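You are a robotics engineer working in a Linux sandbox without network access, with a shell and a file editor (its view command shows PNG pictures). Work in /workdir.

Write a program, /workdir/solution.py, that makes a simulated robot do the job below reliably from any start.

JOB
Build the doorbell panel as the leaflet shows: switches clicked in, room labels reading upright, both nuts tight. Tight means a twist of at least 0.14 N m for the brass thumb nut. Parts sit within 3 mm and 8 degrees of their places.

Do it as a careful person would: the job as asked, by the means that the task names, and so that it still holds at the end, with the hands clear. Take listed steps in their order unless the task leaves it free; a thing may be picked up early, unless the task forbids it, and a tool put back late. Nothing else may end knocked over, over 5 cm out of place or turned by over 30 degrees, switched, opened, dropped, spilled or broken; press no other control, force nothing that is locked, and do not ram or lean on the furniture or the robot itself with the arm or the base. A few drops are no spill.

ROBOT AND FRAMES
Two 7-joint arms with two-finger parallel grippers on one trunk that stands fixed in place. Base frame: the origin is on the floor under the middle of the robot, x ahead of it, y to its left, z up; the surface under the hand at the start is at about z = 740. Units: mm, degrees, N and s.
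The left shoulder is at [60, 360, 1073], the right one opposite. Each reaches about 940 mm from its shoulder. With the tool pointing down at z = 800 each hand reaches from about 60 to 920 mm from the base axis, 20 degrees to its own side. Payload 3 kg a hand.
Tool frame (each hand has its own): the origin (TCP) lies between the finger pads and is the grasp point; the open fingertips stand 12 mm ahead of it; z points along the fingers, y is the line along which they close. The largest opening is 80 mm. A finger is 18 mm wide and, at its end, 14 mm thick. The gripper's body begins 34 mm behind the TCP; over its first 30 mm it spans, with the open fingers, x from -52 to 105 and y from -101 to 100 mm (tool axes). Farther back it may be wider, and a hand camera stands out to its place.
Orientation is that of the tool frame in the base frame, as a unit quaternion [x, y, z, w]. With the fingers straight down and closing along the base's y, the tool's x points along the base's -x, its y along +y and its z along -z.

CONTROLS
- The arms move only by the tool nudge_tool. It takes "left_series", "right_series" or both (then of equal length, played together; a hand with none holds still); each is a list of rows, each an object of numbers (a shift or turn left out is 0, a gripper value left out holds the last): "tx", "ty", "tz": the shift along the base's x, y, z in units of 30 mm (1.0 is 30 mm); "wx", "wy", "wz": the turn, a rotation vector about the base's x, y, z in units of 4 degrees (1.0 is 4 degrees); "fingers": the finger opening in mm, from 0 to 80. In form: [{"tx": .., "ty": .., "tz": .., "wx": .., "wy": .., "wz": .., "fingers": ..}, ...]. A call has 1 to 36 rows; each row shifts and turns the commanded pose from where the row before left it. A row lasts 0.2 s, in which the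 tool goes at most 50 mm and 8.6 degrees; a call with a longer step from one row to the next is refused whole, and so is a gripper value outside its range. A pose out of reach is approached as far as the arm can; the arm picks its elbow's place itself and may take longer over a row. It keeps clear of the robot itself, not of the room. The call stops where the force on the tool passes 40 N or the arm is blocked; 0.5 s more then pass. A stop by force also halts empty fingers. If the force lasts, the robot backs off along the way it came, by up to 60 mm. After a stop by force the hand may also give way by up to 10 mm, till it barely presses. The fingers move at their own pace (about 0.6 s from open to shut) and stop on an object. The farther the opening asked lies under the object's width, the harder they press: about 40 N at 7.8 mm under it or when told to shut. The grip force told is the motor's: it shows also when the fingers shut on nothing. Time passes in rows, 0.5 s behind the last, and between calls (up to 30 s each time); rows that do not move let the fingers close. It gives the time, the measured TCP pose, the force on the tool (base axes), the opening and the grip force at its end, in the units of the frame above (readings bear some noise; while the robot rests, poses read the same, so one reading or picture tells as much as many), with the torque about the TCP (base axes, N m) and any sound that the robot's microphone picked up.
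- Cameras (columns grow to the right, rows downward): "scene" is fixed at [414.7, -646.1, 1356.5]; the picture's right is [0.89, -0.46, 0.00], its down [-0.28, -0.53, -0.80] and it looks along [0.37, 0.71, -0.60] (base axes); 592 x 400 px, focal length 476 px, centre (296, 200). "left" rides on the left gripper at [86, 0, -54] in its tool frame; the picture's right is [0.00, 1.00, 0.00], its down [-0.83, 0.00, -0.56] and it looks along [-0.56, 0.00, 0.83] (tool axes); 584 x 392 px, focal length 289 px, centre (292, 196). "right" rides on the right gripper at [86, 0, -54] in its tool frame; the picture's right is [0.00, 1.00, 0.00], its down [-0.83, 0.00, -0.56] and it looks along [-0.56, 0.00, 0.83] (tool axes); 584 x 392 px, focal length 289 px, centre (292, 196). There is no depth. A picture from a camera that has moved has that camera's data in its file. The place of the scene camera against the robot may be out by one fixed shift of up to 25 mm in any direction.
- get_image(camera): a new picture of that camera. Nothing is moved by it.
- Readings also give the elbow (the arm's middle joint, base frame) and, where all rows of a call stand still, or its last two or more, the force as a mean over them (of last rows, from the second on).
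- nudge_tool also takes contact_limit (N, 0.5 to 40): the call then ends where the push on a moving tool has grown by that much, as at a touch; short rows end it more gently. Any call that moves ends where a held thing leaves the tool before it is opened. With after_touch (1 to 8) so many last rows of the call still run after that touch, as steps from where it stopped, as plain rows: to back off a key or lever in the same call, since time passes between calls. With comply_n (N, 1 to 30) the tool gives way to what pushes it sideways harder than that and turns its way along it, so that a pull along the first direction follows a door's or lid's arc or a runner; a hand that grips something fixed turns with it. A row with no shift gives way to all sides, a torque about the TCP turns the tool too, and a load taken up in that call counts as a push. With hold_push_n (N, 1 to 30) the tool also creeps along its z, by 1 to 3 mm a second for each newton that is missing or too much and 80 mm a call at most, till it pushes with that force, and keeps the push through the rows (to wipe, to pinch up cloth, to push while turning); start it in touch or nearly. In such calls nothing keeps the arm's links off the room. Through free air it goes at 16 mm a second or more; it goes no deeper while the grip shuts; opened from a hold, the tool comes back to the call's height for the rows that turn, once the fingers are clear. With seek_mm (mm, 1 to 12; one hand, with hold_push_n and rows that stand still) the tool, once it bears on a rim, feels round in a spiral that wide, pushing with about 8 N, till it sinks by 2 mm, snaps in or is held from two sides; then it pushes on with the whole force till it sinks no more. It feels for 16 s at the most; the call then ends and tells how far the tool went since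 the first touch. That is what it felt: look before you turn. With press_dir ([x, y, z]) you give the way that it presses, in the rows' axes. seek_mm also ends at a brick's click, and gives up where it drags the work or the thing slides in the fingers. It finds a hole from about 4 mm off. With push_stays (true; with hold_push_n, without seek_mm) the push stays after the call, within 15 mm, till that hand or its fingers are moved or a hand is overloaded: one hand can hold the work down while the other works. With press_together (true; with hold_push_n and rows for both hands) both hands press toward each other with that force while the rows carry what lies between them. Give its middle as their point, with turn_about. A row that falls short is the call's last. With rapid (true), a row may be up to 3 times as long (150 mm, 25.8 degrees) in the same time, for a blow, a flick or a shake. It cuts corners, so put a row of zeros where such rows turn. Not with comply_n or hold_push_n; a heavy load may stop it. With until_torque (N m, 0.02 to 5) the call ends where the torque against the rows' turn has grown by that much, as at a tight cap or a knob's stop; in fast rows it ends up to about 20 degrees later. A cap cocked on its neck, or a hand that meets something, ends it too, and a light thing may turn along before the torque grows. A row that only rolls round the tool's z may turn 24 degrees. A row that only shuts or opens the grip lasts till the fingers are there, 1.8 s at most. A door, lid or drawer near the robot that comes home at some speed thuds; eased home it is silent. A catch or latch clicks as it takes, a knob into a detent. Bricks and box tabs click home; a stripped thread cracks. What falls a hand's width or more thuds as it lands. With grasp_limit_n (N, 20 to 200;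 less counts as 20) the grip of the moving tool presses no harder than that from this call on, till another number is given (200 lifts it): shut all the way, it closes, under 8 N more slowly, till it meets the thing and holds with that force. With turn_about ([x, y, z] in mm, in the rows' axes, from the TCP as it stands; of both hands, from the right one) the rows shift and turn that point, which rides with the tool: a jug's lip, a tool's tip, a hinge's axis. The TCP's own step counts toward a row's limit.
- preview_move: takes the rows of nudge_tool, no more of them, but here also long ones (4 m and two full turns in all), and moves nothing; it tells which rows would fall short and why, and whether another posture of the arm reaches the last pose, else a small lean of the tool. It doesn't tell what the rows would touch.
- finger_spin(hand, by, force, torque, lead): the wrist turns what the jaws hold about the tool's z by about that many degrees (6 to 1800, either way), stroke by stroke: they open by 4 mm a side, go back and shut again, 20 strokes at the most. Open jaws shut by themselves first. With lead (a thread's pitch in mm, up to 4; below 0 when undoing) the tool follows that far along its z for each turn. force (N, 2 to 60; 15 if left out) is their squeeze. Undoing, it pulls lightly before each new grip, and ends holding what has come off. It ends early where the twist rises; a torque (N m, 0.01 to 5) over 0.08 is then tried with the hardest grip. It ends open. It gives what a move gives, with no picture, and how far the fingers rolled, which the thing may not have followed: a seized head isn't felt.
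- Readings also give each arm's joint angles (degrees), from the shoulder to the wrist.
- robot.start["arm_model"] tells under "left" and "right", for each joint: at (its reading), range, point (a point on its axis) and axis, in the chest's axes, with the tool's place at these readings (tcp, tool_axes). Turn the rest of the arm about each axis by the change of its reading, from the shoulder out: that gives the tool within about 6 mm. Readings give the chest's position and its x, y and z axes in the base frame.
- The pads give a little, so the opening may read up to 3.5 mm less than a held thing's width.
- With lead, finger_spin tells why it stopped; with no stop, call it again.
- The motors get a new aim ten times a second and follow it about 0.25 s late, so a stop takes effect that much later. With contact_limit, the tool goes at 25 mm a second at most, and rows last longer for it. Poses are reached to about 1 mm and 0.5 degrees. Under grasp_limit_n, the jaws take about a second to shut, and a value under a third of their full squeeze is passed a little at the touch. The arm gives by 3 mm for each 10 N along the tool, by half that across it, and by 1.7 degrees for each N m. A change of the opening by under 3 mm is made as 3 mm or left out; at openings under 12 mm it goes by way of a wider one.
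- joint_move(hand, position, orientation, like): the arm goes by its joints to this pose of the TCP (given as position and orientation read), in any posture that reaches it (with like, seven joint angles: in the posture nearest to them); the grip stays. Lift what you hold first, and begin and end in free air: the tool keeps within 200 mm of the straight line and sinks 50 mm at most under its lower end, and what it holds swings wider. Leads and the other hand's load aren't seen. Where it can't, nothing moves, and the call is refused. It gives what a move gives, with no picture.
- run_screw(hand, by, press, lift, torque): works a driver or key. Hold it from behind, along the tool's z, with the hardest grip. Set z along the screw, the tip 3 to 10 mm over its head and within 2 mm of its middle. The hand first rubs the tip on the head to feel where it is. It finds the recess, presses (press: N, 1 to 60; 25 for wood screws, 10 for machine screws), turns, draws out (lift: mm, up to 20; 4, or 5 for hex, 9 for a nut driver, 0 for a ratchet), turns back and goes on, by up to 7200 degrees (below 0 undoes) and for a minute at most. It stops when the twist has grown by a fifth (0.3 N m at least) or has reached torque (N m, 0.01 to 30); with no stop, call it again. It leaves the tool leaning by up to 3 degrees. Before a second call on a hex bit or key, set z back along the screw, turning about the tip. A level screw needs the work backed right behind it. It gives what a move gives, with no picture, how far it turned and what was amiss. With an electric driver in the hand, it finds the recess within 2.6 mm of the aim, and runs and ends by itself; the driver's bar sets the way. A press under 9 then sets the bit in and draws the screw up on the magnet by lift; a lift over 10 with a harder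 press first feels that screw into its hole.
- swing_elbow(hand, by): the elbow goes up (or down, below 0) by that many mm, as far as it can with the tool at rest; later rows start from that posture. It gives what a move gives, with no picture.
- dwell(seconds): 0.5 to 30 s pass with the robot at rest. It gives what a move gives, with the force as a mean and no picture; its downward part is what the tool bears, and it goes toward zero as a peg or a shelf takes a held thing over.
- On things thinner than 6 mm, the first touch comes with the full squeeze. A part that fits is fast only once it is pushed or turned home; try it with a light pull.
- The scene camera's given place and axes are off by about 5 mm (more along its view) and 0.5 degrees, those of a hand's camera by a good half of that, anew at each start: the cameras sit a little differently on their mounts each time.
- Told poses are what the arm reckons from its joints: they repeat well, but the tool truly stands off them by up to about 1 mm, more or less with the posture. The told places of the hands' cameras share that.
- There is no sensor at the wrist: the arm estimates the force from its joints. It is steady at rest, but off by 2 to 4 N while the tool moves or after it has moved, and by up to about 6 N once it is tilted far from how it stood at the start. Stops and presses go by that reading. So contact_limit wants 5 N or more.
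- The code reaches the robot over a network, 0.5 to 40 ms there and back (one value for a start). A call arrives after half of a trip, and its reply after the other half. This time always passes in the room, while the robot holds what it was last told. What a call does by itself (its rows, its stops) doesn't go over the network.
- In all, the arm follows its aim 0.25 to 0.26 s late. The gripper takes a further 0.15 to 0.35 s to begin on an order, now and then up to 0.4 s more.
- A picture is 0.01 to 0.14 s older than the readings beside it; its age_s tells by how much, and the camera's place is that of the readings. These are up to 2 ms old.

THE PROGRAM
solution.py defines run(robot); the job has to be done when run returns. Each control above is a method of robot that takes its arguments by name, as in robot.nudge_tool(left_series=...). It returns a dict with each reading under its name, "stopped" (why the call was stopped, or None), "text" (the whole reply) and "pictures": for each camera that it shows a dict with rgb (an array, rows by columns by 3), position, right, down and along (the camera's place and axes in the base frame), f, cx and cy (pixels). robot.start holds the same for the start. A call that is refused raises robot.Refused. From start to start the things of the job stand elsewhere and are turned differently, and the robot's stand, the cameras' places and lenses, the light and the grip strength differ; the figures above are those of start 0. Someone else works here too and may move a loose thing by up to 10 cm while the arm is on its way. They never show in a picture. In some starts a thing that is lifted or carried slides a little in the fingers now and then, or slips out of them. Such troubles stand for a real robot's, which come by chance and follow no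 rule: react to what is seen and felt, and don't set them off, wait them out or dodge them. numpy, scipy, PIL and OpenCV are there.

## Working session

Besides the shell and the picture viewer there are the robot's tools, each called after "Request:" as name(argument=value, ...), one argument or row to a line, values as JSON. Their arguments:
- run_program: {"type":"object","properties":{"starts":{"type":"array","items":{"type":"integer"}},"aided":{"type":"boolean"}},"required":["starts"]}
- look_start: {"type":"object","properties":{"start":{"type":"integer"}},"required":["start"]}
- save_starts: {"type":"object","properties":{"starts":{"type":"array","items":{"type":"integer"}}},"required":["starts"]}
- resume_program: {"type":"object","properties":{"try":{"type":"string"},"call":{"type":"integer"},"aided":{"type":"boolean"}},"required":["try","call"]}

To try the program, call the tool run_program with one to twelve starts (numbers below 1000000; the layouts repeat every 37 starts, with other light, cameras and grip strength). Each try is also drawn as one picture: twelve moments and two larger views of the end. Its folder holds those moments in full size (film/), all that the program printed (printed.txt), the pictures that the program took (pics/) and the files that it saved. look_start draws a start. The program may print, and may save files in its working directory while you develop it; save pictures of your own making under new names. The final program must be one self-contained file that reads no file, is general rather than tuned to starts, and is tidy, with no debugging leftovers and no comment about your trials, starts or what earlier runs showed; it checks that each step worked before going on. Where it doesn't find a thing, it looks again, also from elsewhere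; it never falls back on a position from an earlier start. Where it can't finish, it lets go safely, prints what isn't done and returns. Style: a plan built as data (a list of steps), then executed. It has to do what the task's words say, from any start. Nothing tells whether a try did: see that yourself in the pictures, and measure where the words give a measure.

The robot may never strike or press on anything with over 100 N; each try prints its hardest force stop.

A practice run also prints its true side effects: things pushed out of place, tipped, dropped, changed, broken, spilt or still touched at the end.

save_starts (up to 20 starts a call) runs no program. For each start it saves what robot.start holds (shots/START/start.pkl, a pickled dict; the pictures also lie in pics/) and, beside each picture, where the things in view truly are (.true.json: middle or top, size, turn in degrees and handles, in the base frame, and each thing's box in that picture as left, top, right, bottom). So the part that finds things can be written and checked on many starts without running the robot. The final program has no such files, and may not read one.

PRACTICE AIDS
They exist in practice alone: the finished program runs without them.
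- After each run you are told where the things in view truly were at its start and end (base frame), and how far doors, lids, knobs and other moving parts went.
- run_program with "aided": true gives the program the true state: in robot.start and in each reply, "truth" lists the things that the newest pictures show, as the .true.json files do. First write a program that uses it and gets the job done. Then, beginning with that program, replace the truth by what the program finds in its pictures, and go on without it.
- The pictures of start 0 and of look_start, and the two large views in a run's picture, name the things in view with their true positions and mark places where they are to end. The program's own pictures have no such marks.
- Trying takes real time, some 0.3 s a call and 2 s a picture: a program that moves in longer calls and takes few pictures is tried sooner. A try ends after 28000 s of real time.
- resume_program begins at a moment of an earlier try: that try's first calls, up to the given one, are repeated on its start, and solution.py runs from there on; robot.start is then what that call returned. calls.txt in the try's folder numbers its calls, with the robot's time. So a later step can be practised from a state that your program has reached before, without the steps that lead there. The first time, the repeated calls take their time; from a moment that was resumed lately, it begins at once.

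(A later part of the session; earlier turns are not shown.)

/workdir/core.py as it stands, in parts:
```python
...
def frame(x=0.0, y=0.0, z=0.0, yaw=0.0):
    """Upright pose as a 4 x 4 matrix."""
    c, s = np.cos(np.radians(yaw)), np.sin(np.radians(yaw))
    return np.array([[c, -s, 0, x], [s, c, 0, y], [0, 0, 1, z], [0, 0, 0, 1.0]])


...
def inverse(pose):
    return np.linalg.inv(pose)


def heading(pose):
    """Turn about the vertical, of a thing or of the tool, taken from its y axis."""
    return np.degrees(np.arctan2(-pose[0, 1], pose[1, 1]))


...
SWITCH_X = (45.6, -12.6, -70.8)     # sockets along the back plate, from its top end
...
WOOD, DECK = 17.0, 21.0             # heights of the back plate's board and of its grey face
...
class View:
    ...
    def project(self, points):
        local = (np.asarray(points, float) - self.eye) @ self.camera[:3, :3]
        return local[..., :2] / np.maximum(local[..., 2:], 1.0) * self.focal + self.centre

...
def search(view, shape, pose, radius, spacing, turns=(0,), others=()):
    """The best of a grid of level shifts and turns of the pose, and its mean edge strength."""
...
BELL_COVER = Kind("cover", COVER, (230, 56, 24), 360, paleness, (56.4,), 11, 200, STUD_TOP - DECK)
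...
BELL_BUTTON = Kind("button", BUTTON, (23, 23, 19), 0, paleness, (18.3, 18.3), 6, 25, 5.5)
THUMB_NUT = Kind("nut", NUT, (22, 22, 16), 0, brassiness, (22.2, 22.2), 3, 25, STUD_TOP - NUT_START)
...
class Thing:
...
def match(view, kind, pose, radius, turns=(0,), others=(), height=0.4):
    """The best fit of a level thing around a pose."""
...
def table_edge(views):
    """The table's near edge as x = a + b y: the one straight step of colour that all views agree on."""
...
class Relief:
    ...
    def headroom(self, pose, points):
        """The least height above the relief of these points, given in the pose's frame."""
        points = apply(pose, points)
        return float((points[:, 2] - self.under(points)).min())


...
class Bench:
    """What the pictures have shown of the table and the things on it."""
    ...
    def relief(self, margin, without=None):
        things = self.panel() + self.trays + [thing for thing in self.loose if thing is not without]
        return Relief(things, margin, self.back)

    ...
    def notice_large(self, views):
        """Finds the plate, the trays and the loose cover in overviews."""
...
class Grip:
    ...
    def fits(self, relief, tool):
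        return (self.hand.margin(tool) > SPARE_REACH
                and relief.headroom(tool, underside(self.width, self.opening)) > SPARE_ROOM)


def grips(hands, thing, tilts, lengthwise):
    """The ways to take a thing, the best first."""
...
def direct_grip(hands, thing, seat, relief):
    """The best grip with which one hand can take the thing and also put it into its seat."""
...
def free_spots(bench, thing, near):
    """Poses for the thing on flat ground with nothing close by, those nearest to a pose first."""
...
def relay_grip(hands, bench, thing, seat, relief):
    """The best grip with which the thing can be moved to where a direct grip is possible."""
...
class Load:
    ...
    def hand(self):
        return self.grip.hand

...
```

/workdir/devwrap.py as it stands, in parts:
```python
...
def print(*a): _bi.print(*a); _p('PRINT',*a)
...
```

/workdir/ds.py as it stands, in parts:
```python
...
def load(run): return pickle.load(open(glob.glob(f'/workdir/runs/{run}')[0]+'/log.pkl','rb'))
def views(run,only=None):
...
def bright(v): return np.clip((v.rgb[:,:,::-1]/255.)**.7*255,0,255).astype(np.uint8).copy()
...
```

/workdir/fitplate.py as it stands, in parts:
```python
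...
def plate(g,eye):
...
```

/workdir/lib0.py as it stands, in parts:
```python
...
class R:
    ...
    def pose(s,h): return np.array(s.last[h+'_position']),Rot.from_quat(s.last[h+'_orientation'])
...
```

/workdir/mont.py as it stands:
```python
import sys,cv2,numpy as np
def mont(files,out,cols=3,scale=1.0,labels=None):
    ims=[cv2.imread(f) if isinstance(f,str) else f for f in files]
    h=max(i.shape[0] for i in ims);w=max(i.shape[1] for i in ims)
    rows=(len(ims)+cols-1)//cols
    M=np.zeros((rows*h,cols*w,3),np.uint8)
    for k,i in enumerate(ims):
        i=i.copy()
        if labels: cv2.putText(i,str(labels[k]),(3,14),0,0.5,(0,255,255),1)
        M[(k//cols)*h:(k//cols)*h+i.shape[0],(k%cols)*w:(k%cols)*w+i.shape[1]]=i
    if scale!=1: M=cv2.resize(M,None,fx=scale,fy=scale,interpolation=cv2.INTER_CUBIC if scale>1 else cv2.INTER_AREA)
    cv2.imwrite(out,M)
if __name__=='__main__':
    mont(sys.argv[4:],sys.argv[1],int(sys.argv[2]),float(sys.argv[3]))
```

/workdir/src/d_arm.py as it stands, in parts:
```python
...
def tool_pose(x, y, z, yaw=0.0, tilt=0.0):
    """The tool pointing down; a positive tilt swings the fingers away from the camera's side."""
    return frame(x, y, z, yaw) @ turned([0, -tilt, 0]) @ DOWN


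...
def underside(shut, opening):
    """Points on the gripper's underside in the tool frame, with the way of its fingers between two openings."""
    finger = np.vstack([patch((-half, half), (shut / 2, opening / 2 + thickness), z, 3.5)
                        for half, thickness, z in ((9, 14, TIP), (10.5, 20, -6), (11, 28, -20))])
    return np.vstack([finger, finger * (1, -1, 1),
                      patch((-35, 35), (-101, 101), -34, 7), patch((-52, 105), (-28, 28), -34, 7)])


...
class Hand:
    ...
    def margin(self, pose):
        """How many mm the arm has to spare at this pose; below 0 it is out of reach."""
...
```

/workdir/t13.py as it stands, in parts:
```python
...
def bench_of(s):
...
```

```bash
cd /workdir && cat > t16.py <<'E'
from t13 import *
H,B,n=bench_of(15)
B.plate=frame(646.9,-78.4,740,179.2)
B.mounted=[(BELL_COVER,frame(0,0,DECK)),(THUMB_NUT,frame(100.3,0,45))]+[(BELL_BUTTON,frame(x,0,35.5)) for x in SWITCH_X]
t=Thing(THUMB_NUT,frame(821.4,260.3,740)); B.loose=[t]
seat=B.plate@frame(-100.3,0,51); R=B.relief(2,t)
print(B.edge,B.back,[h.margin(tool_pose(*seat[:3,3]+(0,0,20))) for h in H])
print(direct_grip(H,t,seat,R)); print(relay_grip(H,B,t,seat,R))
for g in grips(H,t,range(-32,33,4),True):
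    if g.fits(R,g.tool): print(g.hand.side,g.tool.round(1),g.cost,g.opening); break
held=inverse(g.tool)@t.pose
k=0
for s in free_spots(B,t,t.pose):
    if H[1].margin(tool_pose(*s[:3,3]+(0,0,20)))>20:
        o=direct_grip(H,Thing(t.kind,s),seat,R)
        print(s[:3,3],g.fits(R,s@inverse(held)),H[0].margin(s@inverse(held)),R.headroom(s@inverse(held),underside(g.width,g.opening)),o and o.cost); k+=1
        if k>10:break
E
python3 t16.py; grep -n "> set_down" -B12 -A40 runs/022_start15/trace.txt | cut -c1-180 | sed -n 1,80p
```

```text
(np.float64(544.0), np.float64(1.6653345369377348e-16)) 874.9 [np.float64(-13.9517108335275), np.float64(59.57172470408614)]
None
Grip(hand=<core.Hand object at 0x7f7a742112b0>, tool=array([[ -1. ,   0. ,   0. , 821.4],
       [  0. ,   1. ,   0. , 260.3],
       [  0. ,   0. ,  -1. , 755. ],
       [  0. ,   0. ,   0. ,   1. ]]), width=22.2, opening=44.2, cost=np.float64(0.0), spot=array([[  1.,  -0.,   0., 670.],
       [  0.,   1.,   0., 120.],
       [  0.,   0.,   1., 744.],
       [  0.,   0.,   0.,   1.]]))
left [[ -1.    0.    0.  821.4]
 [  0.    1.    0.  260.3]
 [  0.    0.   -1.  755. ]
 [  0.    0.    0.    1. ]] 0.0 44.2
[670. 120. 744.] True 138.48606196964352 3.0 0.0
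[660. 130. 744.] True 151.19900826749438 3.0 0.0
[650. 140. 744.] True 163.85066594233353 3.0 0.0
[640. 150. 744.] True 176.43725148373107 3.0 0.0
[670. 110. 744.] True 134.82325412650982 3.0 0.0
[680. 100. 744.] True 121.97429655810356 3.0 0.0
[660. 120. 744.] True 147.61780528123575 3.0 0.0
[690.  90. 744.] True 109.07401274692836 3.0 0.0
[650. 130. 744.] True 160.35463378236693 3.0 0.0
[640. 140. 744.] True 173.03016606045833 3.0 0.0
[670. 100. 744.] True 131.03195500669176 3.0 0.0
382-   #205 t351.9 nudge l [820.3, 80.2, 817.9] F[0.6, 0.7, 0.0] w60.2 g0.1  
383-   #206 look
384-     notice nut[820,80,744]q0.74 nut[820,161,744]q0.74
385-     choose nut(819.95 80.11 744.14 0.00 0.00) left(819.11 80.11 760.28 -0.00 8.00) o44 c4.0 via(820.00 260.00 740.00 0.00 0.00)
386-> grasp nut(819.95 80.11 744.14 0.00 0.00) left(819.11 80.11 760.28 -0.00 8.00) o44 c4.0 via(820.00 260.00 740.00 0.00 0.00)
387-   #207 t355.3 nudge l [819.5, 79.7, 784.5] F[0.4, -0.7, 1.9] w44.2 g0.0  
388-   #208 look
389-> lower left (818.95 80.00 760.28 -0.00 8.00)
390-   #209 t357.1 nudge l [818.9, 80.0, 760.0] F[0.8, -1.2, 3.2] w44.2 g0.0 {'contact_limit': 8} 
391-   #210 t359.0 nudge l [818.9, 80.0, 760.1] F[0.9, -1.5, 3.1] w21.4 g22.2 {'grasp_limit_n': 25} 
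392-< grasp  True
393-     grasp q0.62 sh0.60 (819.78 80.00 744.28 0.00 0.00) held(1.37 0.00 15.79 -0.03 8.15)
394:> set_down (820.00 260.00 740.00 0.00 0.00)
395-   #211 t360.3 nudge l [819.6, 80.2, 787.7] F[-0.9, -0.5, -0.6] w21.4 g22.3  
396-   #212 t362.8 nudge l [818.8, 260.1, 788.0] F[0.5, -0.8, 1.0] w21.4 g22.5  
397-   #213 t364.1 nudge l [819.2, 260.3, 761.7] F[0.9, 0.7, 1.9] w21.4 g22.4  
398-   #214 t365.6 nudge l [819.8, 260.2, 756.1] F[1.3, -0.4, 5.8] w21.4 g23.1 {'contact_limit': 5} 
399-   #215 t366.9 nudge l [819.9, 260.2, 755.2] F[0.5, -0.7, 3.7] w34.6 g0.1  
400-   #216 t368.1 nudge l [819.3, 260.3, 803.2] F[1.1, -0.5, -1.0] w34.6 g0.1  
401-     choose nut(820.08 161.09 744.00 0.00 0.00) left(820.08 161.09 759.00 -0.00 0.00) o44 c0.0
402-   #217 t369.0 nudge l [819.2, 260.3, 835.1] F[0.1, 1.1, 1.7] w34.6 g0.1  
403-   #218 t370.5 nudge l [819.8, 160.5, 818.0] F[-0.3, -1.2, 2.9] w60.5 g0.1  
404-   #219 look
405-     notice nut[821,261,740]q0.68 nut[820,160,744]q0.57
406-     choose nut(820.30 159.87 743.85 0.00 0.00) left(820.30 159.87 758.85 -0.00 0.00) o44 c0.0
407-> grasp nut(820.30 159.87 743.85 0.00 0.00) left(820.30 159.87 758.85 -0.00 0.00) o44 c0.0
408-   #220 t373.0 nudge l [821.0, 159.8, 782.7] F[-0.2, 0.1, 2.1] w44.2 g0.1  
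409-   #221 look
410-> lower left (820.01 160.13 758.85 -0.00 0.00)
411-   #222 t374.8 nudge l [820.0, 160.1, 758.4] F[-0.6, -0.4, 2.6] w44.2 g0.0 {'contact_limit': 8} 
412-   #223 t376.9 nudge l [820.1, 160.3, 758.4] F[-0.3, -0.3, 2.5] w21.4 g23.6 {'grasp_limit_n': 25} 
413-< grasp  True
414-     grasp q0.66 sh0.69 (820.01 160.13 743.97 0.00 0.00) held(-0.00 0.00 14.42 0.00 0.49)
415-> align (100.30 0.00 51.00 0.00 0.00)
416-   #224 t378.6 nudge l [820.1, 159.9, 816.8] F[1.4, -0.5, -0.2] w21.4 g24.3  
417-   #225 t383.1 nudge l [550.3, -77.4, 817.8] F[0.3, -1.8, 0.8] w21.4 g22.6  
418-   #226 t384.0 nudge l [550.1, -77.2, 815.4] F[0.9, -1.0, 1.4] w21.4 g23.6  
419-   #227 look
420-     inspect_load q0.66 sh0.78 (550.02 -77.11 801.54 -0.81 0.13) held(0.00 0.03 13.86 0.00 0.49)
421-     plate (649.35 -80.14 740.22 179.19 0.00) q0.70 sh0.93
422-   #228 t385.1 nudge l [549.4, -78.7, 812.7] F[1.3, -0.8, 2.6] w21.4 g23.5  
423-< align  (549.15 -78.84 805.08 -0.81 0.49)
424-   #229 t386.6 nudge l [549.5, -78.3, 805.2] F[-0.3, 0.0, 1.5] w21.4 g23.4 {'contact_limit': 6} 
425-   #230 t387.9 nudge l [549.5, -78.3, 805.3] F[0.9, -0.8, 2.9] w34.6 g0.0  
426-   #231 t389.0 nudge l [549.4, -79.1, 853.5] F[0.4, -0.4, 0.1] w34.6 g0.0  
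427-   #232 look
428-     plate (648.89 -79.90 740.22 178.95 0.00) q0.66 sh0.86
429-     sits q0.66 sh0.74 (549.59 -78.42 791.48 178.95 0.00) rel(99.31 0.34 51.25 0.00 0.00)
430-> tighten 100.30
431-> hand_for (548.60 -78.06 802.00 -1.05 0.00)
432-< hand_for  left
433-   #233 t390.2 nudge l [548.5, -77.3, 821.5] F[-1.0, -1.5, 1.2] w43.5 g0.1  
434-   #234 look
```

```bash
cd /workdir && cat > t17.py <<'E'
from ds import *
import sys
for r in ('022_start15','022_start5','022_start2','022_start3'):
    vs=views(r,only=set(range(1,10)))
    vs=[v for v in vs if abs(v[2].tool[2,3]-1010)<3][:2]
    B=Bench(); B.notice_large([v[2] for v in vs]); print(r,[v[0] for v in vs],table_edge([v[2] for v in vs]))
    for t in B.trays: print('  ',t.pose[:3,3].round(1),round(heading(t.pose),1),round(t.quality,2))
    print('  ',[(t['centre'],t['yaw']) for t in vs[0][3] if 'tray' in t['name']])
E
python3 t17.py; python3 sm.py '022_start5';  python3 sm.py '022_start2'
```

```text
022_start15 [5, 8] (np.float64(542.0), np.float64(0.010000000000000175))
   [742.8 119.6 738. ] -0.3 0.81
   [ 721.  -289.   737.7] -6.3 0.92
   [([745.0, 120.0, 746.0], -90.0), ([725.0, -286.0, 746.0], -96.0)]
022_start5 [2, 5] (np.float64(546.0), np.float64(1.6653345369377348e-16))
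   [ 707.1 -289.3  738.8] -10.7 0.81
   [743.7 170.  738. ] 0.3 0.8
   [([745.0, 170.0, 746.0], -90.0), ([711.0, -290.0, 746.0], -100.0)]
022_start2 [5, 8] (np.float64(544.0), np.float64(0.010000000000000175))
   [743.8 170.6 739.2] -0.1 0.86
   [ 735.6 -273.5  738.4] -8.7 0.85
   [([745.0, 170.0, 746.0], -90.0), ([738.0, -272.0, 746.0], -98.0)]
022_start3 [5, 8] (np.float64(592.0), np.float64(1.6653345369377348e-16))
   [790.7 116.3 739.4] 0.1 0.93
   [ 754.3 -292.3  738.9] 9.1 0.82
   [([795.0, 120.0, 746.0], -90.0), ([758.0, -292.0, 746.0], -81.0)]
== runs/022_start5    #461 t878.3 nudge r
 | swi i rub6 p12 p20!  | swi i rub6 p12 p20!  | swi i p12 p20!  | red i  | yel i p7  | blu i p7 rub7  | but i  | but i  | but i  | cov i  | nut i  | tig .06 .06 .07 .05 .07 .03 .09 .06 .09 .07 -.05 .08 .1 .0 .08 .11 <<PRINT tighten nut 1: the nut is not tight on the cover>>  | tig .03 .11 .07 .14 .14  | nut <<PRINT set nut 2 on its stud: no nut could be taken>>  | nut <<PRINT set nut 2 on its stud: no nut could be taken>>  | nut relay SLIP <<PRINT set nut 2 on its stud: the nut slipped out of the fingers>>  | nut <<PRINT set nut 2 on its stud: the fingers did not close on the nut>>  | nut <<PRINT set nut 2 on its stud: the fingers did not close on the nut>> <<PRINT Not done: set nut 2 on its stud; tighten nut 2; slide the panel back to where the plate lay>>
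== runs/022_start2    #449 t942.4 nudge r
 | swi i p12 p20 p30!  | swi i p12 p20!  | swi i rub6 p12 p20 p30!  | red i  | yel i p7 rub7  | blu i p7  | but in0.65(0.8,1.3) p7  | but in0.58(1.0,1.3)  | but <<PRINT set button 3: no button could be taken>>  | but relay i  | cov SLIP <<PRINT put the cover on: the cover slipped out of the fingers>>  | cov i  | nut in0.49(0.4,-0.3) <<PRINT set nut 1 on its stud: the nut sits askew in the fingers>> relay  | nut in0.62(0.4,-0.3)  | tig .32 .1 .22  | nut in0.67(0.3,-0.6) p7 rub7  | tig .22 .05 .37 <<PRINT The doorbell panel is built.>>
```

```bash
cd /workdir && n=$(grep -n "slipped" runs/022_start5/trace.txt | head -1 | cut -d: -f1); sed -n "$((n-32)),\$p" runs/022_start5/trace.txt | cut -c1-230
```

```text
   #413 t796.1 nudge l [819.3, 208.6, 758.8] F[-1.8, 1.9, 0.7] w21.4 g22.8 {'grasp_limit_n': 25} 
< grasp  True
     grasp q0.70 sh0.77 (819.79 208.84 744.05 0.00 0.00) held(-0.46 0.00 14.75 0.00 0.16)
> set_down (630.00 -130.00 740.00 0.00 0.00)
   #414 t797.9 nudge l [819.8, 208.6, 810.9] F[-1.6, 1.2, -1.8] w21.4 g22.2  
   #415 t802.6 nudge l [629.5, -129.2, 811.3] F[-1.8, 0.6, 0.0] w21.4 g23.2  
   #416 t804.3 nudge l [629.9, -129.1, 760.3] F[-0.3, 0.7, 2.3] w21.4 g22.6  
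   #417 t805.8 nudge l [630.1, -129.8, 754.9] F[0.7, 0.7, 3.9] w21.4 g22.6 {'contact_limit': 5} 
   #418 t807.1 nudge l [630.1, -129.7, 754.0] F[0.2, 0.2, 2.1] w34.4 g0.1  
   #419 t808.2 nudge l [629.5, -129.3, 802.0] F[-1.6, 1.4, 0.3] w34.4 g0.0  
     choose nut(630.59 -129.80 740.00 -0.00 0.00) right(630.59 -129.80 755.00 -0.00 0.00) o44 c0.0
   #420 t809.2 nudge l [630.3, -129.7, 835.2] F[-0.7, 1.9, -1.3] w34.4 g0.0  
   #421 t813.3 nudge l [479.4, 399.2, 978.6] F[-1.0, 1.4, 0.4] w34.4 g0.0  
   #422 t816.2 nudge r [629.7, -130.0, 817.4] F[0.1, -0.8, 1.3] w60.0 g0.0  
   #423 look
     notice nut[631,-128,740]q0.61
     choose nut(630.92 -128.29 739.92 0.00 0.00) right(630.92 -128.29 754.92 30.00 0.00) o44 c1.0
> grasp nut(630.92 -128.29 739.92 0.00 0.00) right(630.92 -128.29 754.92 30.00 0.00) o44 c1.0
   #424 t818.5 nudge r [629.7, -130.0, 834.9] F[-1.4, -0.6, 2.1] w60.0 g0.1  
   #425 t820.4 nudge r [631.1, -127.9, 778.8] F[1.3, -1.2, 1.8] w43.9 g0.1  
   #426 look
> lower right (631.09 -128.29 754.92 30.00 0.00)
   #427 t822.2 nudge r [631.1, -128.8, 754.5] F[-0.6, 0.3, 1.9] w43.9 g0.1 {'contact_limit': 8} 
   #428 t824.1 nudge r [631.1, -128.5, 754.7] F[-1.3, 0.0, 1.6] w21.4 g22.8 {'grasp_limit_n': 25} 
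< grasp  True
     grasp q0.51 sh0.80 (631.09 -128.29 740.17 0.00 0.00) held(-0.09 0.00 14.53 -0.00 0.11)
> align (-100.30 0.00 51.00 0.00 0.00)
   #429 t825.8 nudge r [630.9, -128.0, 810.3] F[0.8, -0.6, -0.3] w0.0 g0.1  stopped in row 6 (right hand): the held thing left the tool
   #430 t826.9 nudge r [630.1, -127.9, 858.1] F[0.5, 0.4, 1.1] w0.0 g0.1  
   #431 t828.6 nudge r [631.4, -128.1, 860.1] F[1.0, -0.8, 3.3] w80.0 g0.1  
   #432 look
     notice nut[619,-118,740]q0.39
< align RAISED Setback('the nut slipped out of the fingers')
< mount RAISED Setback('the nut slipped out of the fingers')
PRINT set nut 2 on its stud: the nut slipped out of the fingers
> recover
> refind_plate right
   #433 t831.2 nudge r [667.1, -31.4, 860.1] F[-0.1, -0.5, 1.3] w80.0 g0.1  
   #434 look
     plate (666.11 -30.10 739.81 162.24 0.00) q0.66 sh0.83
> mount nut -100.30 51.00 function
> hand_for (761.63 -60.70 810.81 -0.00 0.00)
< hand_for  right
     choose nut(619.13 -117.99 740.01 -0.00 0.00) right(619.13 -117.99 755.01 30.00 0.00) o44 c1.0
   #435 t833.4 nudge r [619.3, -118.1, 818.6] F[0.3, 0.2, 2.1] w60.5 g0.1  
   #436 look
     notice but[609,78,740]q0.37 nut[615,-113,740]q0.32
     choose nut(614.93 -113.35 740.01 0.00 0.00) right(614.93 -113.35 755.01 30.00 0.00) o44 c1.0
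> grasp nut(614.93 -113.35 740.01 0.00 0.00) right(614.93 -113.35 755.01 30.00 0.00) o44 c1.0
   #437 t837.2 nudge r [615.2, -113.1, 778.9] F[-0.4, -0.2, 2.0] w46.5 g0.0  
   #438 look
> lower right (616.84 -112.36 755.01 30.00 0.00)
   #439 t839.1 nudge r [617.2, -112.4, 755.2] F[0.4, 1.0, 0.2] w43.5 g0.1 {'contact_limit': 8} 
   #440 t841.0 nudge r [617.3, -112.4, 755.2] F[0.2, 0.9, 0.2] w16.1 g24.6 {'grasp_limit_n': 25} 
   #441 t842.3 nudge r [617.3, -112.4, 755.3] F[0.3, 1.0, 0.2] w44.1 g0.0  
< grasp RAISED Setback('the fingers did not close on the nut')
< mount RAISED Setback('the fingers did not close on the nut')
PRINT set nut 2 on its stud: the fingers did not close on the nut
> recover
> refind_plate right
   #442 t843.6 nudge r [617.3, -112.4, 834.8] F[-1.5, -0.8, 1.4] w44.1 g0.1  
   #443 t845.3 nudge r [665.8, -29.5, 860.0] F[-0.8, -0.4, 0.8] w80.0 g0.2  
   #444 look
     plate (665.83 -29.94 739.99 162.29 0.00) q0.67 sh0.84
> mount nut -100.30 51.00 function
> hand_for (761.37 -60.45 810.99 -0.00 0.00)
< hand_for  right
   #445 t848.9 nudge r [479.4, -400.3, 979.6] F[-0.7, 1.2, 3.1] w80.0 g0.2  
   #446 t851.5 nudge l [680.0, 198.9, 929.9] F[-1.4, -0.1, 0.0] w79.6 g0.0  
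   #447 look
     notice 
   #448 t856.4 nudge l [479.9, 400.1, 979.9] F[-1.9, 0.1, -0.6] w79.6 g0.0  
   #449 t858.9 nudge r [679.4, -200.3, 929.3] F[-1.1, 0.5, 1.7] w80.0 g0.1  
   #450 look
     notice nut[616,-112,740]q0.47
     choose nut(616.46 -111.92 740.02 -0.00 0.00) right(616.46 -111.92 755.02 30.00 0.00) o44 c1.0
   #451 t862.0 nudge r [616.1, -112.9, 817.5] F[-0.6, -0.5, 0.2] w60.0 g0.0  
   #452 look
     notice nut[613,-112,740]q0.38 but[608,81,740]q0.37
     choose nut(612.78 -111.61 739.99 0.00 0.00) right(612.78 -111.61 754.99 30.00 0.00) o44 c1.0
> grasp nut(612.78 -111.61 739.99 0.00 0.00) right(612.78 -111.61 754.99 30.00 0.00) o44 c1.0
   #453 t866.6 nudge r [612.8, -111.4, 778.6] F[1.5, 0.3, 0.9] w43.3 g0.0  
   #454 look
> lower right (614.16 -111.04 754.99 30.00 0.00)
   #455 t868.5 nudge r [614.1, -111.9, 754.6] F[-2.2, -2.0, 0.5] w43.3 g0.0 {'contact_limit': 8} 
   #456 t870.6 nudge r [614.1, -111.9, 754.6] F[-1.9, -1.7, 0.5] w16.1 g25.8 {'grasp_limit_n': 25} 
   #457 t871.9 nudge r [614.1, -111.9, 754.6] F[-1.8, -1.8, 0.4] w44.1 g0.1  
< grasp RAISED Setback('the fingers did not close on the nut')
< mount RAISED Setback('the fingers did not close on the nut')
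PRINT set nut 2 on its stud: the fingers did not close on the nut
> recover
> refind_plate right
   #458 t873.2 nudge r [614.2, -111.1, 834.7] F[-0.8, 0.1, 0.8] w44.1 g0.0  
   #459 t874.7 nudge r [665.7, -30.2, 860.0] F[-0.2, 1.4, 1.7] w80.0 g0.1  
   #460 look
     plate (666.43 -29.84 740.34 162.32 0.00) q0.70 sh0.87
> withdraw
   #461 t878.3 nudge r [480.0, -400.8, 979.5] F[0.2, -1.4, 0.0] w80.0 g0.1  
PRINT Not done: set nut 2 on its stud; tighten nut 2; slide the panel back to where the plate lay
```

```bash
cd /workdir && python3 - <<'E'
from ds import *
log=load('022_start5')
for n in (426,432,436,438,452,454):
  for t in log[n][2]['truth']:
    if 'nut' in t['name'] and t['centre'][2]<770: print(n,t)
ims=[]
for i,s,v,tr in views('022_start5',only={426,432,436,438,452,454}):
    t=[t for t in tr if 'nut' in t['name'] and t['centre'][2]<770][0]
    c=v.project(np.array(t['centre'])); half=60; scale=3
    M=np.array([[scale,0,(half-c[0])*scale],[0,scale,(half-c[1])*scale]])
    ims.append(cv2.warpAffine(bright(v),M,(2*half*scale,2*half*scale),flags=cv2.INTER_CUBIC))
mont(ims,'v/a.png',3,1.0,[426,432,436,438,452,454])
E
grep -l "slipped\|left the tool" runs/*/trace.txt
```

```text
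426 {'name': 'brass thumb nut', 'centre': [631.0, -129.0, 748.0], 'size': [22.0, 22.0, 16.0], 'yaw': 90.0, 'tilt': 0, 'foot_top_z': [740.0, 756.0]}
432 {'name': 'brass thumb nut', 'centre': [620.0, -115.0, 751.0], 'size': [22.0, 22.0, 16.0], 'yaw': 26.0, 'tilt': 90, 'foot_top_z': [736.0, 767.0]}
436 {'name': 'brass thumb nut', 'centre': [620.0, -115.0, 751.0], 'size': [22.0, 22.0, 16.0], 'yaw': 26.0, 'tilt': 90, 'foot_top_z': [736.0, 767.0]}
438 {'name': 'brass thumb nut', 'centre': [620.0, -115.0, 751.0], 'size': [22.0, 22.0, 16.0], 'yaw': 26.0, 'tilt': 90, 'foot_top_z': [736.0, 767.0]}
452 {'name': 'brass thumb nut', 'centre': [618.0, -113.0, 751.0], 'size': [22.0, 22.0, 16.0], 'yaw': 30.0, 'tilt': 90, 'foot_top_z': [735.0, 766.0]}
454 {'name': 'brass thumb nut', 'centre': [618.0, -113.0, 751.0], 'size': [22.0, 22.0, 16.0], 'yaw': 30.0, 'tilt': 90, 'foot_top_z': [735.0, 766.0]}
runs/022_start2/trace.txt
runs/022_start26/trace.txt
runs/022_start5/trace.txt
runs/022_start9/trace.txt
```

View /workdir/v/a.png

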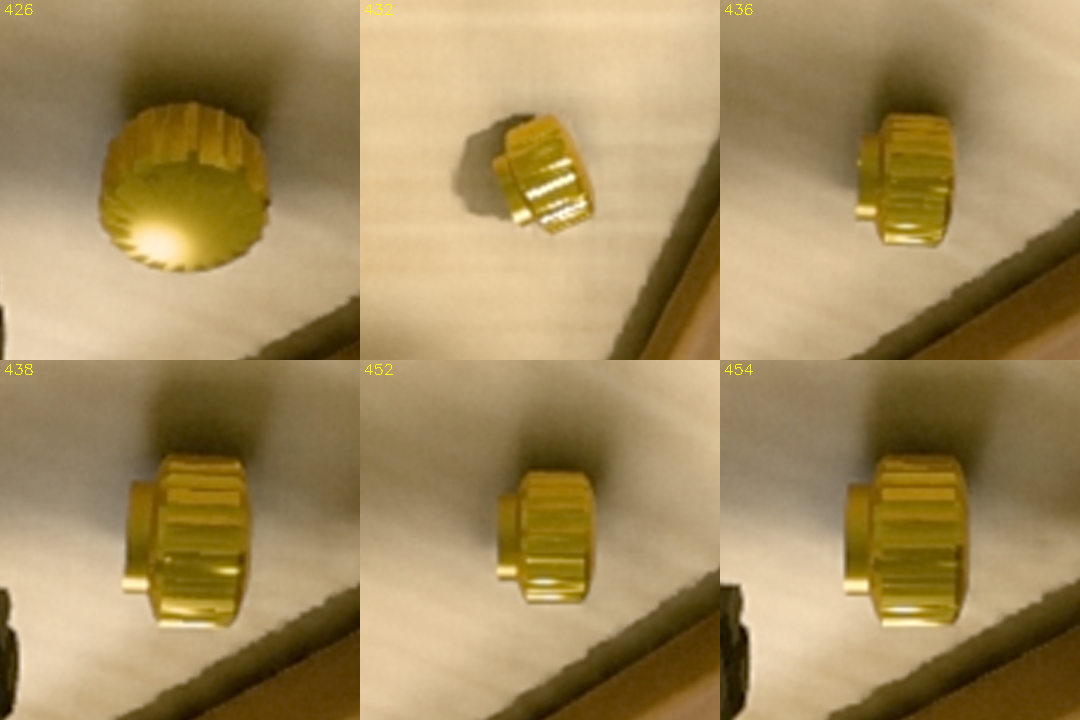

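```bash
cd /workdir && for r in 2 26 9; do n=$(grep -n "left the tool" runs/022_start$r/trace.txt | head -1 | cut -d: -f1); echo == $r; sed -n "$((n-5)),$((n+5))p" runs/022_start$r/trace.txt | cut -c1-200; done; python3 - <<'E'
from ds import *
import re
for r in (2,26,9,5):
    log=load(f'022_start{r}')
    for i,(n,kw,o) in enumerate(log):
        if not isinstance(o,str) and 'left the tool' in (o.get('stopped') or ''):
            k=[k for k in kw if 'series' in k][0]; print(r,i,o['stopped'],len(kw[k]),kw[k][0]); print([l for l in o['text'].split('\n') if 'heard' in l])
            for j in (i-3,i-4,i+3,i+2):
                if log[j][0]=='get_image': print(j,[(t['name'],t['centre'],t['tilt']) for t in log[j][2]['truth'] if ('nut' if r!=2 else 'l cover') in t['name']])
E
```

```text
== 2
   #270 t495.5 nudge r [732.6, -308.2, 767.3] F[-0.6, -0.3, 2.3] w80.0 g0.1 {'contact_limit': 8} 
   #271 t497.4 nudge r [732.5, -308.2, 767.3] F[-0.2, -1.2, 2.1] w56.0 g43.4 {'grasp_limit_n': 200} 
< grasp  True
     grasp q0.95 sh0.99 (732.25 -308.12 744.23 -8.66 0.00) held(0.27 0.00 23.07 0.00 0.11)
> align (0.00 0.00 21.00 0.00 0.00)
   #272 t498.6 nudge r [733.3, -308.5, 812.5] F[-1.2, 0.5, -0.1] w7.7 g0.1  stopped in row 4 (right hand): the held thing left the tool
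   #273 t499.8 nudge r [732.8, -307.9, 861.0] F[-1.0, 0.0, 2.1] w0.0 g32.5  
   #274 t500.9 nudge r [732.7, -309.2, 859.2] F[-0.9, -0.5, 1.4] w80.0 g0.1  
   #275 look
     notice nut[819,210,744]q0.78 nut[820,130,744]q0.69 but[843,563,740]q0.38
< align RAISED Setback('the cover slipped out of the fingers')
== 26
   #281 t492.2 nudge l [790.2, 109.9, 758.7] F[-2.6, -0.3, 1.2] w21.4 g22.0 {'grasp_limit_n': 25} 
< grasp  True
     grasp q0.75 sh0.85 (790.51 109.96 744.07 0.00 0.00) held(-0.37 0.00 14.62 0.00 0.32)
> align (-100.30 0.00 51.00 0.00 0.00)
   #282 t493.9 nudge l [789.9, 109.9, 818.0] F[-1.5, -0.6, 0.7] w21.4 g22.1  
   #283 t495.8 nudge l [705.3, 30.2, 817.7] F[-2.2, -1.1, 0.0] w0.0 g27.7  stopped in row 6 (left hand): the held thing left the tool
   #284 t496.9 nudge l [705.1, 30.4, 865.5] F[-1.7, -0.5, 1.7] w0.0 g28.3  
   #285 t497.9 nudge l [706.4, 30.0, 860.8] F[-2.1, -0.3, 1.1] w80.0 g0.0  
   #286 look
     notice nut[731,53,744]q0.69
< align RAISED Setback('the nut slipped out of the fingers')
== 9
   #602 t1140.0 nudge l [735.7, 183.3, 759.2] F[-2.2, 3.0, 0.4] w44.3 g0.0 {'contact_limit': 8} 
   #603 t1141.5 nudge l [735.5, 183.5, 759.1] F[-0.9, 3.7, -0.3] w21.2 g25.7 {'grasp_limit_n': 25} 
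< grasp  True
     grasp q0.62 sh0.74 (735.19 183.25 743.88 0.00 0.00) held(0.37 0.00 15.22 0.00 0.32)
> align (-100.30 0.00 51.00 0.00 0.00)
   #604 t1142.8 nudge l [735.0, 183.2, 808.0] F[-1.1, 0.0, -1.6] w0.0 g20.3  stopped in row 5 (left hand): the held thing left the tool
   #605 t1143.9 nudge l [734.7, 183.9, 855.8] F[-1.2, 0.8, -1.3] w0.0 g20.9  
   #606 t1144.8 nudge l [734.7, 182.9, 860.9] F[-1.0, 0.4, -0.6] w79.9 g0.1  
   #607 look
     notice nut[734,183,744]q0.50
< align RAISED Setback('the nut slipped out of the fingers')
2 272 stopped in row 4 (right hand): the held thing left the tool; the commanded pose is now the measured one 6 {'tx': 0.0, 'ty': -1.8947806286936005e-15, 'tz': 0.38939417420746547, 'wx': -1.893338739418579e-18, 'wy': 9.040837166403736e-19, 'wz': 7.767700916042497e-17}
[]
269 [('bell cover', [733.0, -308.0, 756.0], 0), ('teal cover tray', [738.0, -272.0, 746.0], 0)]
275 [('bell cover', [732.0, -308.0, 756.0], 0), ('teal cover tray', [738.0, -272.0, 746.0], 0)]
26 283 stopped in row 6 (left hand): the held thing left the tool; the commanded pose is now the measured one 18 {'tx': -0.4817377405381725, 'ty': -0.45389354286705935, 'tz': -6.739121505461299e-05, 'wx': 0.0016808161980623748, 'wy': 0.0016836395107776032, 'wz': 0.022333173020961456}
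[]
279 [('brass thumb nut', [791.0, 110.0, 752.0], 0), ('brass thumb nut', [746.0, -116.0, 793.0], 0)]
286 [('brass thumb nut', [731.0, 54.0, 752.0], 0), ('brass thumb nut', [746.0, -116.0, 793.0], 0)]
9 604 stopped in row 5 (left hand): the held thing left the tool; the commanded pose is now the measured one 6 {'tx': 0.0, 'ty': 0.0, 'tz': 0.39681698167815965, 'wx': -3.0438851275716736e-18, 'wy': 6.212393860653169e-20, 'wz': 6.066857526932312e-23}
[]
601 [('brass thumb nut', [735.0, 184.0, 752.0], 0), ('brass thumb nut', [752.0, -20.0, 793.0], 0)]
607 [('brass thumb nut', [734.0, 184.0, 752.0], 0), ('brass thumb nut', [752.0, -20.0, 793.0], 0)]
5 429 stopped in row 6 (right hand): the held thing left the tool; the commanded pose is now the measured one 7 {'tx': 0.0, 'ty': 0.0, 'tz': 0.3483407424540398, 'wx': 6.317544692721598e-19, 'wy': -1.1111212388096466e-18, 'wz': -5.044444731876825e-16}
[]
426 [('brass thumb nut', [631.0, -129.0, 748.0], 0), ('brass thumb nut', [572.0, 0.0, 793.0], 0)]
432 [('brass thumb nut', [620.0, -115.0, 751.0], 90), ('brass thumb nut', [572.0, 0.0, 793.0], 0)]
```

```bash
cd /workdir && python3 - <<'E'
from ds import *
import re,glob
# nut overshoot per stroke, from the truth in the replies
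for d in sorted(glob.glob('runs/022_*')+glob.glob('runs/020_*')):
    log=pickle.load(open(d+'/log.pkl','rb')); L=open(d+'/trace.txt').read().split('\n')
    g=max(o['left_grip_force'] for n,k,o in log if not isinstance(o,str)), max(o['right_grip_force'] for n,k,o in log if not isinstance(o,str))
    print(d,g,[ 'truth' in o for n,k,o in log[-6:]])
    break
print(open('runs/022_start5/printed.txt').read())
print(log[-1][2]['text'])
E
n=$(grep -n "> tighten" runs/022_start5/trace.txt | head -1 | cut -d: -f1); sed -n "$n,$((n+50))p" runs/022_start5/trace.txt | cut -c1-160
```

```text
> tighten 100.30
> hand_for (573.24 -1.50 802.00 -17.02 0.00)
< hand_for  left
   #212 t352.4 nudge l [573.4, -1.1, 821.9] F[-2.3, 1.5, 1.0] w43.5 g0.0  
   #213 look
     plate (669.16 -30.81 740.23 162.94 0.00) q0.54 sh0.70
> free_sweep left (573.27 -1.38 802.00 -17.06 0.00) 31.20
< free_sweep  [70, -70]
> lower left (573.27 -1.38 802.00 -17.06 0.00)
   #214 t354.3 nudge l [573.5, -1.7, 802.0] F[-2.6, -0.1, 0.7] w43.5 g0.1 {'contact_limit': 8} 
   #215 t355.8 nudge l [573.5, -1.6, 802.0] F[-2.6, -0.1, 0.7] w31.4 g0.0  
   #216 t358.5 nudge l [573.1, -1.4, 802.1] F[-0.8, 2.0, -0.2] w31.4 g0.0  
   #217 t367.8 nudge l [573.4, -1.5, 802.3] F[-1.2, 1.0, -0.3] w31.6 g0.1 {'grasp_limit_n': 20} 
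   #218 t368.7 nudge l [573.2, -1.6, 802.1] F[-1.1, 1.6, -0.6] w31.6 g0.0  
   #219 t378.0 nudge l [573.9, -1.4, 802.5] F[-1.8, 1.0, -0.2] w31.5 g0.0 {'grasp_limit_n': 20} 
   #220 t378.9 nudge l [573.5, -1.9, 802.6] F[-2.0, 1.2, 0.0] w31.5 g0.1  
   #221 t388.4 nudge l [573.2, -1.3, 802.0] F[-1.2, 1.1, -0.5] w32.0 g0.0 {'grasp_limit_n': 20} 
   #222 t389.3 nudge l [573.3, -1.3, 802.0] F[-1.4, 1.6, -0.7] w32.0 g0.1  
   #223 t398.6 nudge l [573.5, -0.8, 802.2] F[-1.5, 1.9, -1.1] w32.5 g0.0 {'grasp_limit_n': 20} 
   #224 t399.5 nudge l [573.3, -1.2, 802.1] F[-1.4, 1.9, -0.7] w32.5 g0.0  
   #225 t408.6 nudge l [573.4, -2.0, 801.9] F[-1.4, 1.8, -0.4] w32.3 g0.0 {'grasp_limit_n': 20} 
   #226 t409.6 nudge l [573.4, -1.8, 801.8] F[-1.6, 1.4, -0.3] w32.3 g0.0  
   #227 t419.3 nudge l [573.4, -1.6, 802.3] F[-0.1, 0.2, -0.8] w32.0 g0.0 {'grasp_limit_n': 20} 
   #228 t420.2 nudge l [573.2, -1.6, 802.1] F[0.1, 0.4, -1.3] w32.0 g0.1  
   #229 t429.5 nudge l [573.4, -1.8, 802.4] F[-2.4, 0.0, 0.5] w32.5 g0.1 {'grasp_limit_n': 20} 
   #230 t430.4 nudge l [573.6, -1.6, 802.2] F[-2.4, -0.2, 0.2] w32.5 g0.0  
   #231 t439.5 nudge l [573.6, -1.7, 801.6] F[-1.1, 0.5, -0.1] w32.8 g0.0 {'grasp_limit_n': 20} 
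   #232 t440.4 nudge l [573.4, -1.1, 801.5] F[-0.7, 0.3, -0.5] w32.8 g0.1  
   #233 t443.7 nudge l [573.3, -1.5, 801.6] F[-2.0, -0.8, 1.5] w20.9 g33.1 {'grasp_limit_n': 200} 
   #234 t444.4 nudge l [573.3, -1.5, 801.6] F[-2.6, 0.2, 2.3] w20.8 g32.9  
   #235 t445.1 nudge l [573.3, -1.5, 801.6] F[-0.8, -1.2, 1.4] w20.8 g33.3  
   #236 t446.4 nudge l [573.3, -1.5, 801.6] F[-1.8, -0.4, 1.4] w32.8 g0.0  
     twist 0.06
   #237 t448.9 nudge l [572.9, -1.1, 801.8] F[-2.0, 1.1, 0.7] w32.8 g0.0  
   #238 t452.3 nudge l [573.2, -1.3, 801.9] F[-0.7, 2.0, 0.3] w21.0 g32.8 {'grasp_limit_n': 200} 
   #239 t453.0 nudge l [573.2, -1.3, 801.9] F[0.1, 2.3, 0.3] w20.9 g33.5  
   #240 t453.7 nudge l [573.2, -1.3, 801.9] F[-0.3, 2.8, 0.5] w20.9 g33.2  
   #241 t455.0 nudge l [573.2, -1.3, 801.9] F[-1.3, 2.4, 0.3] w32.9 g0.0  
     twist 0.06
   #242 t457.3 nudge l [573.3, -1.2, 802.0] F[-2.8, 0.9, 0.2] w32.9 g0.0  
   #243 t460.4 nudge l [573.6, -1.5, 802.0] F[-1.3, -0.9, 1.2] w21.0 g32.8 {'grasp_limit_n': 200} 
   #244 t461.1 nudge l [573.6, -1.5, 802.0] F[-1.0, -1.0, 1.1] w20.9 g32.9  
   #245 t461.8 nudge l [573.6, -1.5, 802.0] F[-0.9, -1.1, 1.1] w20.9 g33.1  
   #246 t463.1 nudge l [573.6, -1.5, 802.0] F[-1.5, -0.5, 1.1] w32.9 g0.0  
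     twist 0.07
   #247 t465.6 nudge l [573.3, -1.2, 801.2] F[-1.7, 0.2, -0.5] w32.9 g0.0  
   #248 t468.9 nudge l [573.3, -1.5, 801.4] F[-0.3, 0.6, 0.2] w21.0 g32.6 {'grasp_limit_n': 200} 
   #249 t469.6 nudge l [573.3, -1.5, 801.4] F[-0.5, 1.2, 0.4] w21.0 g33.0  
   #250 t470.3 nudge l [573.3, -1.5, 801.3] F[1.1, 0.2, 0.2] w21.0 g32.8  
   #251 t471.6 nudge l [573.3, -1.5, 801.3] F[-1.3, 0.9, 0.2] w33.0 g0.0  
     twist 0.05Traceback (most recent call last):
  File "<stdin>", line 6, in <module>
  File "<stdin>", line 6, in <genexpr>
KeyError: 'left_grip_force'
```

```bash
cd /workdir && cat > ov.py <<'E'
# ov.py RUNGLOB : true turn of each nut past its seat
from ds import *
import re,glob,sys
for d in sorted(glob.glob('runs/'+sys.argv[1])):
    log=pickle.load(open(d+'/log.pkl','rb')); L=open(d+'/trace.txt').read().split('\n')
    g=[max(o.get(s+'_grip_force',0) for n,k,o in log if not isinstance(o,str)) for s in('left','right')]
    out=f'{d} grip {g} '; n=0; inside=False
    for i,l in enumerate(L):
        m=re.match(r'   #(\d+) ',l)
        if m: n=int(m[1])
        if l.startswith('> tighten'): inside=True; ys=[]; tw=[]; xy=None
        if inside and l.startswith('> lower'): xy=np.array(re.search(r'\((.*?)\)',l)[1].split(),float)[:2]; side=l.split()[2]
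        if inside and m and 'look' in l: ys.append(n)
        if inside and l.startswith('     twist'): tw.append(float(l.split()[1]))
        if inside and (l.startswith('> mount') or l.startswith('> put_') or l.startswith('> recover') or l.startswith('> withdraw')):
            inside=False; r=[]
            for k in ys[:2]:
                tr=log[k][2].get('truth') or []
                pl=[t for t in tr if 'plate' in t['name']]
                r+=[(t['yaw']-pl[0]['yaw'],t['foot_top_z'][0]-pl[0]['foot_top_z'][0]) for t in tr if 'nut' in t['name'] and np.hypot(*(t['centre'][:2]-xy))<8]
            if len(r)==2: out+=f'\n    {side} z{r[0][1]}->{r[1][1]} over {(r[0][0]-r[1][0])%360:.0f} twists {tw}'
    print(out)
E
python3 ov.py '02[02]_*'
```

```text
Traceback (most recent call last):
  File "/workdir/ov.py", line 20, in <module>
    r+=[(t['yaw']-pl[0]['yaw'],t['foot_top_z'][0]-pl[0]['foot_top_z'][0]) for t in tr if 'nut' in t['name'] and np.hypot(*(t['centre'][:2]-xy))<8]
                                                                                                                           ~~~~~~~~~~~~~~~^~~
TypeError: unsupported operand type(s) for -: 'list' and 'NoneType'
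```

```bash
cd /workdir && sed -i "s/if inside and l.startswith('> lower'): xy=np.array(re.search(r'\\\\((.\*?)\\\\)',l)\[1\].split(),float)\[:2\]; side=l.split()\[2\]/if inside and xy is None and l.startswith('> hand_for'): xy=np.array(re.search(r'\\\\((.*?)\\\\)',l)[1].split(),float)[:2]\n        if inside and l.startswith('< hand_for'): side=l.split()[2]/" ov.py && python3 ov.py '02[02]_*'
```

```text
Traceback (most recent call last):
  File "/workdir/ov.py", line 21, in <module>
    r+=[(t['yaw']-pl[0]['yaw'],t['foot_top_z'][0]-pl[0]['foot_top_z'][0]) for t in tr if 'nut' in t['name'] and np.hypot(*(t['centre'][:2]-xy))<8]
                                                                                                                           ~~~~~~~~~~~~~~~^~~
TypeError: unsupported operand type(s) for -: 'list' and 'NoneType'
```

```bash
cd /workdir && grep -n "> tighten" -A6 runs/020_start0/trace.txt | cut -c1-150 | head -20; sed -i "s/if len(r)==2: out/if len(r)==2: out/; s/for k in ys\[:2\]:/for k in ys[:2]*(xy is not None):/; s/l.startswith('> hand_for')/l.startswith(('> hand_for','> lower'))/; s/inside=True; ys=\[\]/inside=True; side='?'; ys=[]/" ov.py; python3 ov.py '02[02]_*'
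```

```text
391:> tighten 100.30
392-> free_sweep right (752.15 -69.63 802.64 -2.47 0.00) 31.20
393-< free_sweep  [70, -70]
394-   #228 t332.0 nudge r [751.7, -68.9, 828.0] F[-0.6, -1.0, -0.4] w39.3 g0.1  
395-   #229 t333.6 nudge r [752.0, -69.1, 802.9] F[-1.0, -2.2, 1.5] w39.3 g0.2 {'contact_limit': 8} 
396-   #230 t335.4 nudge r [752.0, -69.1, 802.8] F[-0.9, -2.5, 1.4] w30.4 g0.1  
397-   #231 t337.9 nudge r [752.5, -69.4, 802.7] F[-0.4, -1.5, 0.5] w30.4 g0.2  
--
472:> tighten -100.30
473-> free_sweep left (549.90 -60.69 802.24 -2.64 0.00) 31.20
474-< free_sweep  [38, -40]
475-   #283 t468.3 nudge l [550.2, -60.2, 827.8] F[-1.1, 2.1, -0.3] w39.3 g0.0  
476-   #284 t469.9 nudge l [549.9, -61.0, 802.3] F[-0.8, -0.7, 0.2] w39.3 g0.0 {'contact_limit': 8} 
477-   #285 t471.9 nudge l [549.9, -61.0, 802.4] F[-0.8, -0.6, 0.2] w30.4 g0.0  
478-   #286 t473.6 nudge l [549.9, -60.8, 802.5] F[0.3, 2.1, 1.5] w30.4 g0.1  
runs/020_start0 grip [40.8, 40.8] 
runs/020_start22 grip [47.6, 47.8] 
runs/020_start33 grip [48.7, 48.8] 
runs/020_start4 grip [33.4, 33.7] 
runs/022_start13 grip [32.9, 32.7] 
    left z51.0->45.0 over 16 twists [0.07, 0.03, 0.04, 0.14, 0.03, 0.0, 0.09, 0.12, 0.13, 0.03, 0.11, 0.1, 0.1, 0.15]
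    left z51.0->45.0 over 16 twists [0.0, 0.05, 0.09, 0.04, 0.1, 0.09, 0.02, 0.13, 0.15, 0.15]
runs/022_start15 grip [40.8, 40.5] 
    left z51.0->45.0 over 19 twists [0.19, 0.27]
runs/022_start17 grip [42.6, 42.5] 
    left z51.0->45.0 over 19 twists [0.1, 0.16, 0.17]
    left z51.0->45.0 over 18 twists [0.16, 0.2]
runs/022_start2 grip [43.6, 43.5] 
    left z51.0->45.0 over 21 twists [0.32, 0.1, 0.22]
    left z51.0->45.0 over 21 twists [0.22, 0.05, 0.37]
runs/022_start24 grip [42.5, 42.7] 
    right z51.0->45.0 over 16 twists [0.25, 0.21]
    left z51.0->45.0 over 17 twists [0.18, 0.1, 0.13, 0.23]
runs/022_start26 grip [38.6, 38.7] 
    right z52.0->46.0 over 18 twists [0.14, 0.29]
    left z51.0->45.0 over 19 twists [0.18, 0.27]
runs/022_start27 grip [46.6, 46.9] 
    right z52.0->46.0 over 18 twists [0.23, 0.41]
    left z51.0->45.0 over 17 twists [0.26, 0.25]
runs/022_start3 grip [36.6, 36.9] 
    right z52.0->46.0 over 15 twists [0.31, 0.23]
    left z51.0->45.0 over 17 twists [0.09, 0.15, 0.09, 0.03, 0.13, 0.19]
runs/022_start31 grip [37.9, 37.6] 
    left z51.0->45.0 over 16 twists [0.13, 0.01, 0.04, 0.05, 0.17, 0.15]
    right z51.0->45.0 over 19 twists [-0.01, 0.03, 0.02, 0.0, 0.13, 0.08, 0.14, 0.17, 0.17]
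runs/022_start36 grip [32.9, 32.6] 
    left z51.0->45.0 over 14 twists [0.07, 0.11, 0.14, 0.15]
    left z51.0->45.0 over 16 twists [0.03, 0.08, 0.1, 0.04, 0.11, 0.14, 0.12, 0.09, 0.11, 0.11, 0.17]
runs/022_start5 grip [33.8, 33.7] 
    left z45.0->45.0 over 2 twists [0.03, 0.11, 0.07, 0.14, 0.14]
runs/022_start9 grip [27.0, 26.9] 
    left z45.0->45.0 over 4 twists [0.09, 0.09, 0.1, 0.08, 0.07, 0.11, 0.1, 0.09, 0.09, 0.11, 0.11, 0.18, 0.1, 0.12, 0.15]
    left z51.0->45.0 over 11 twists [0.13, 0.17, 0.1, 0.06, 0.11, 0.19]
```

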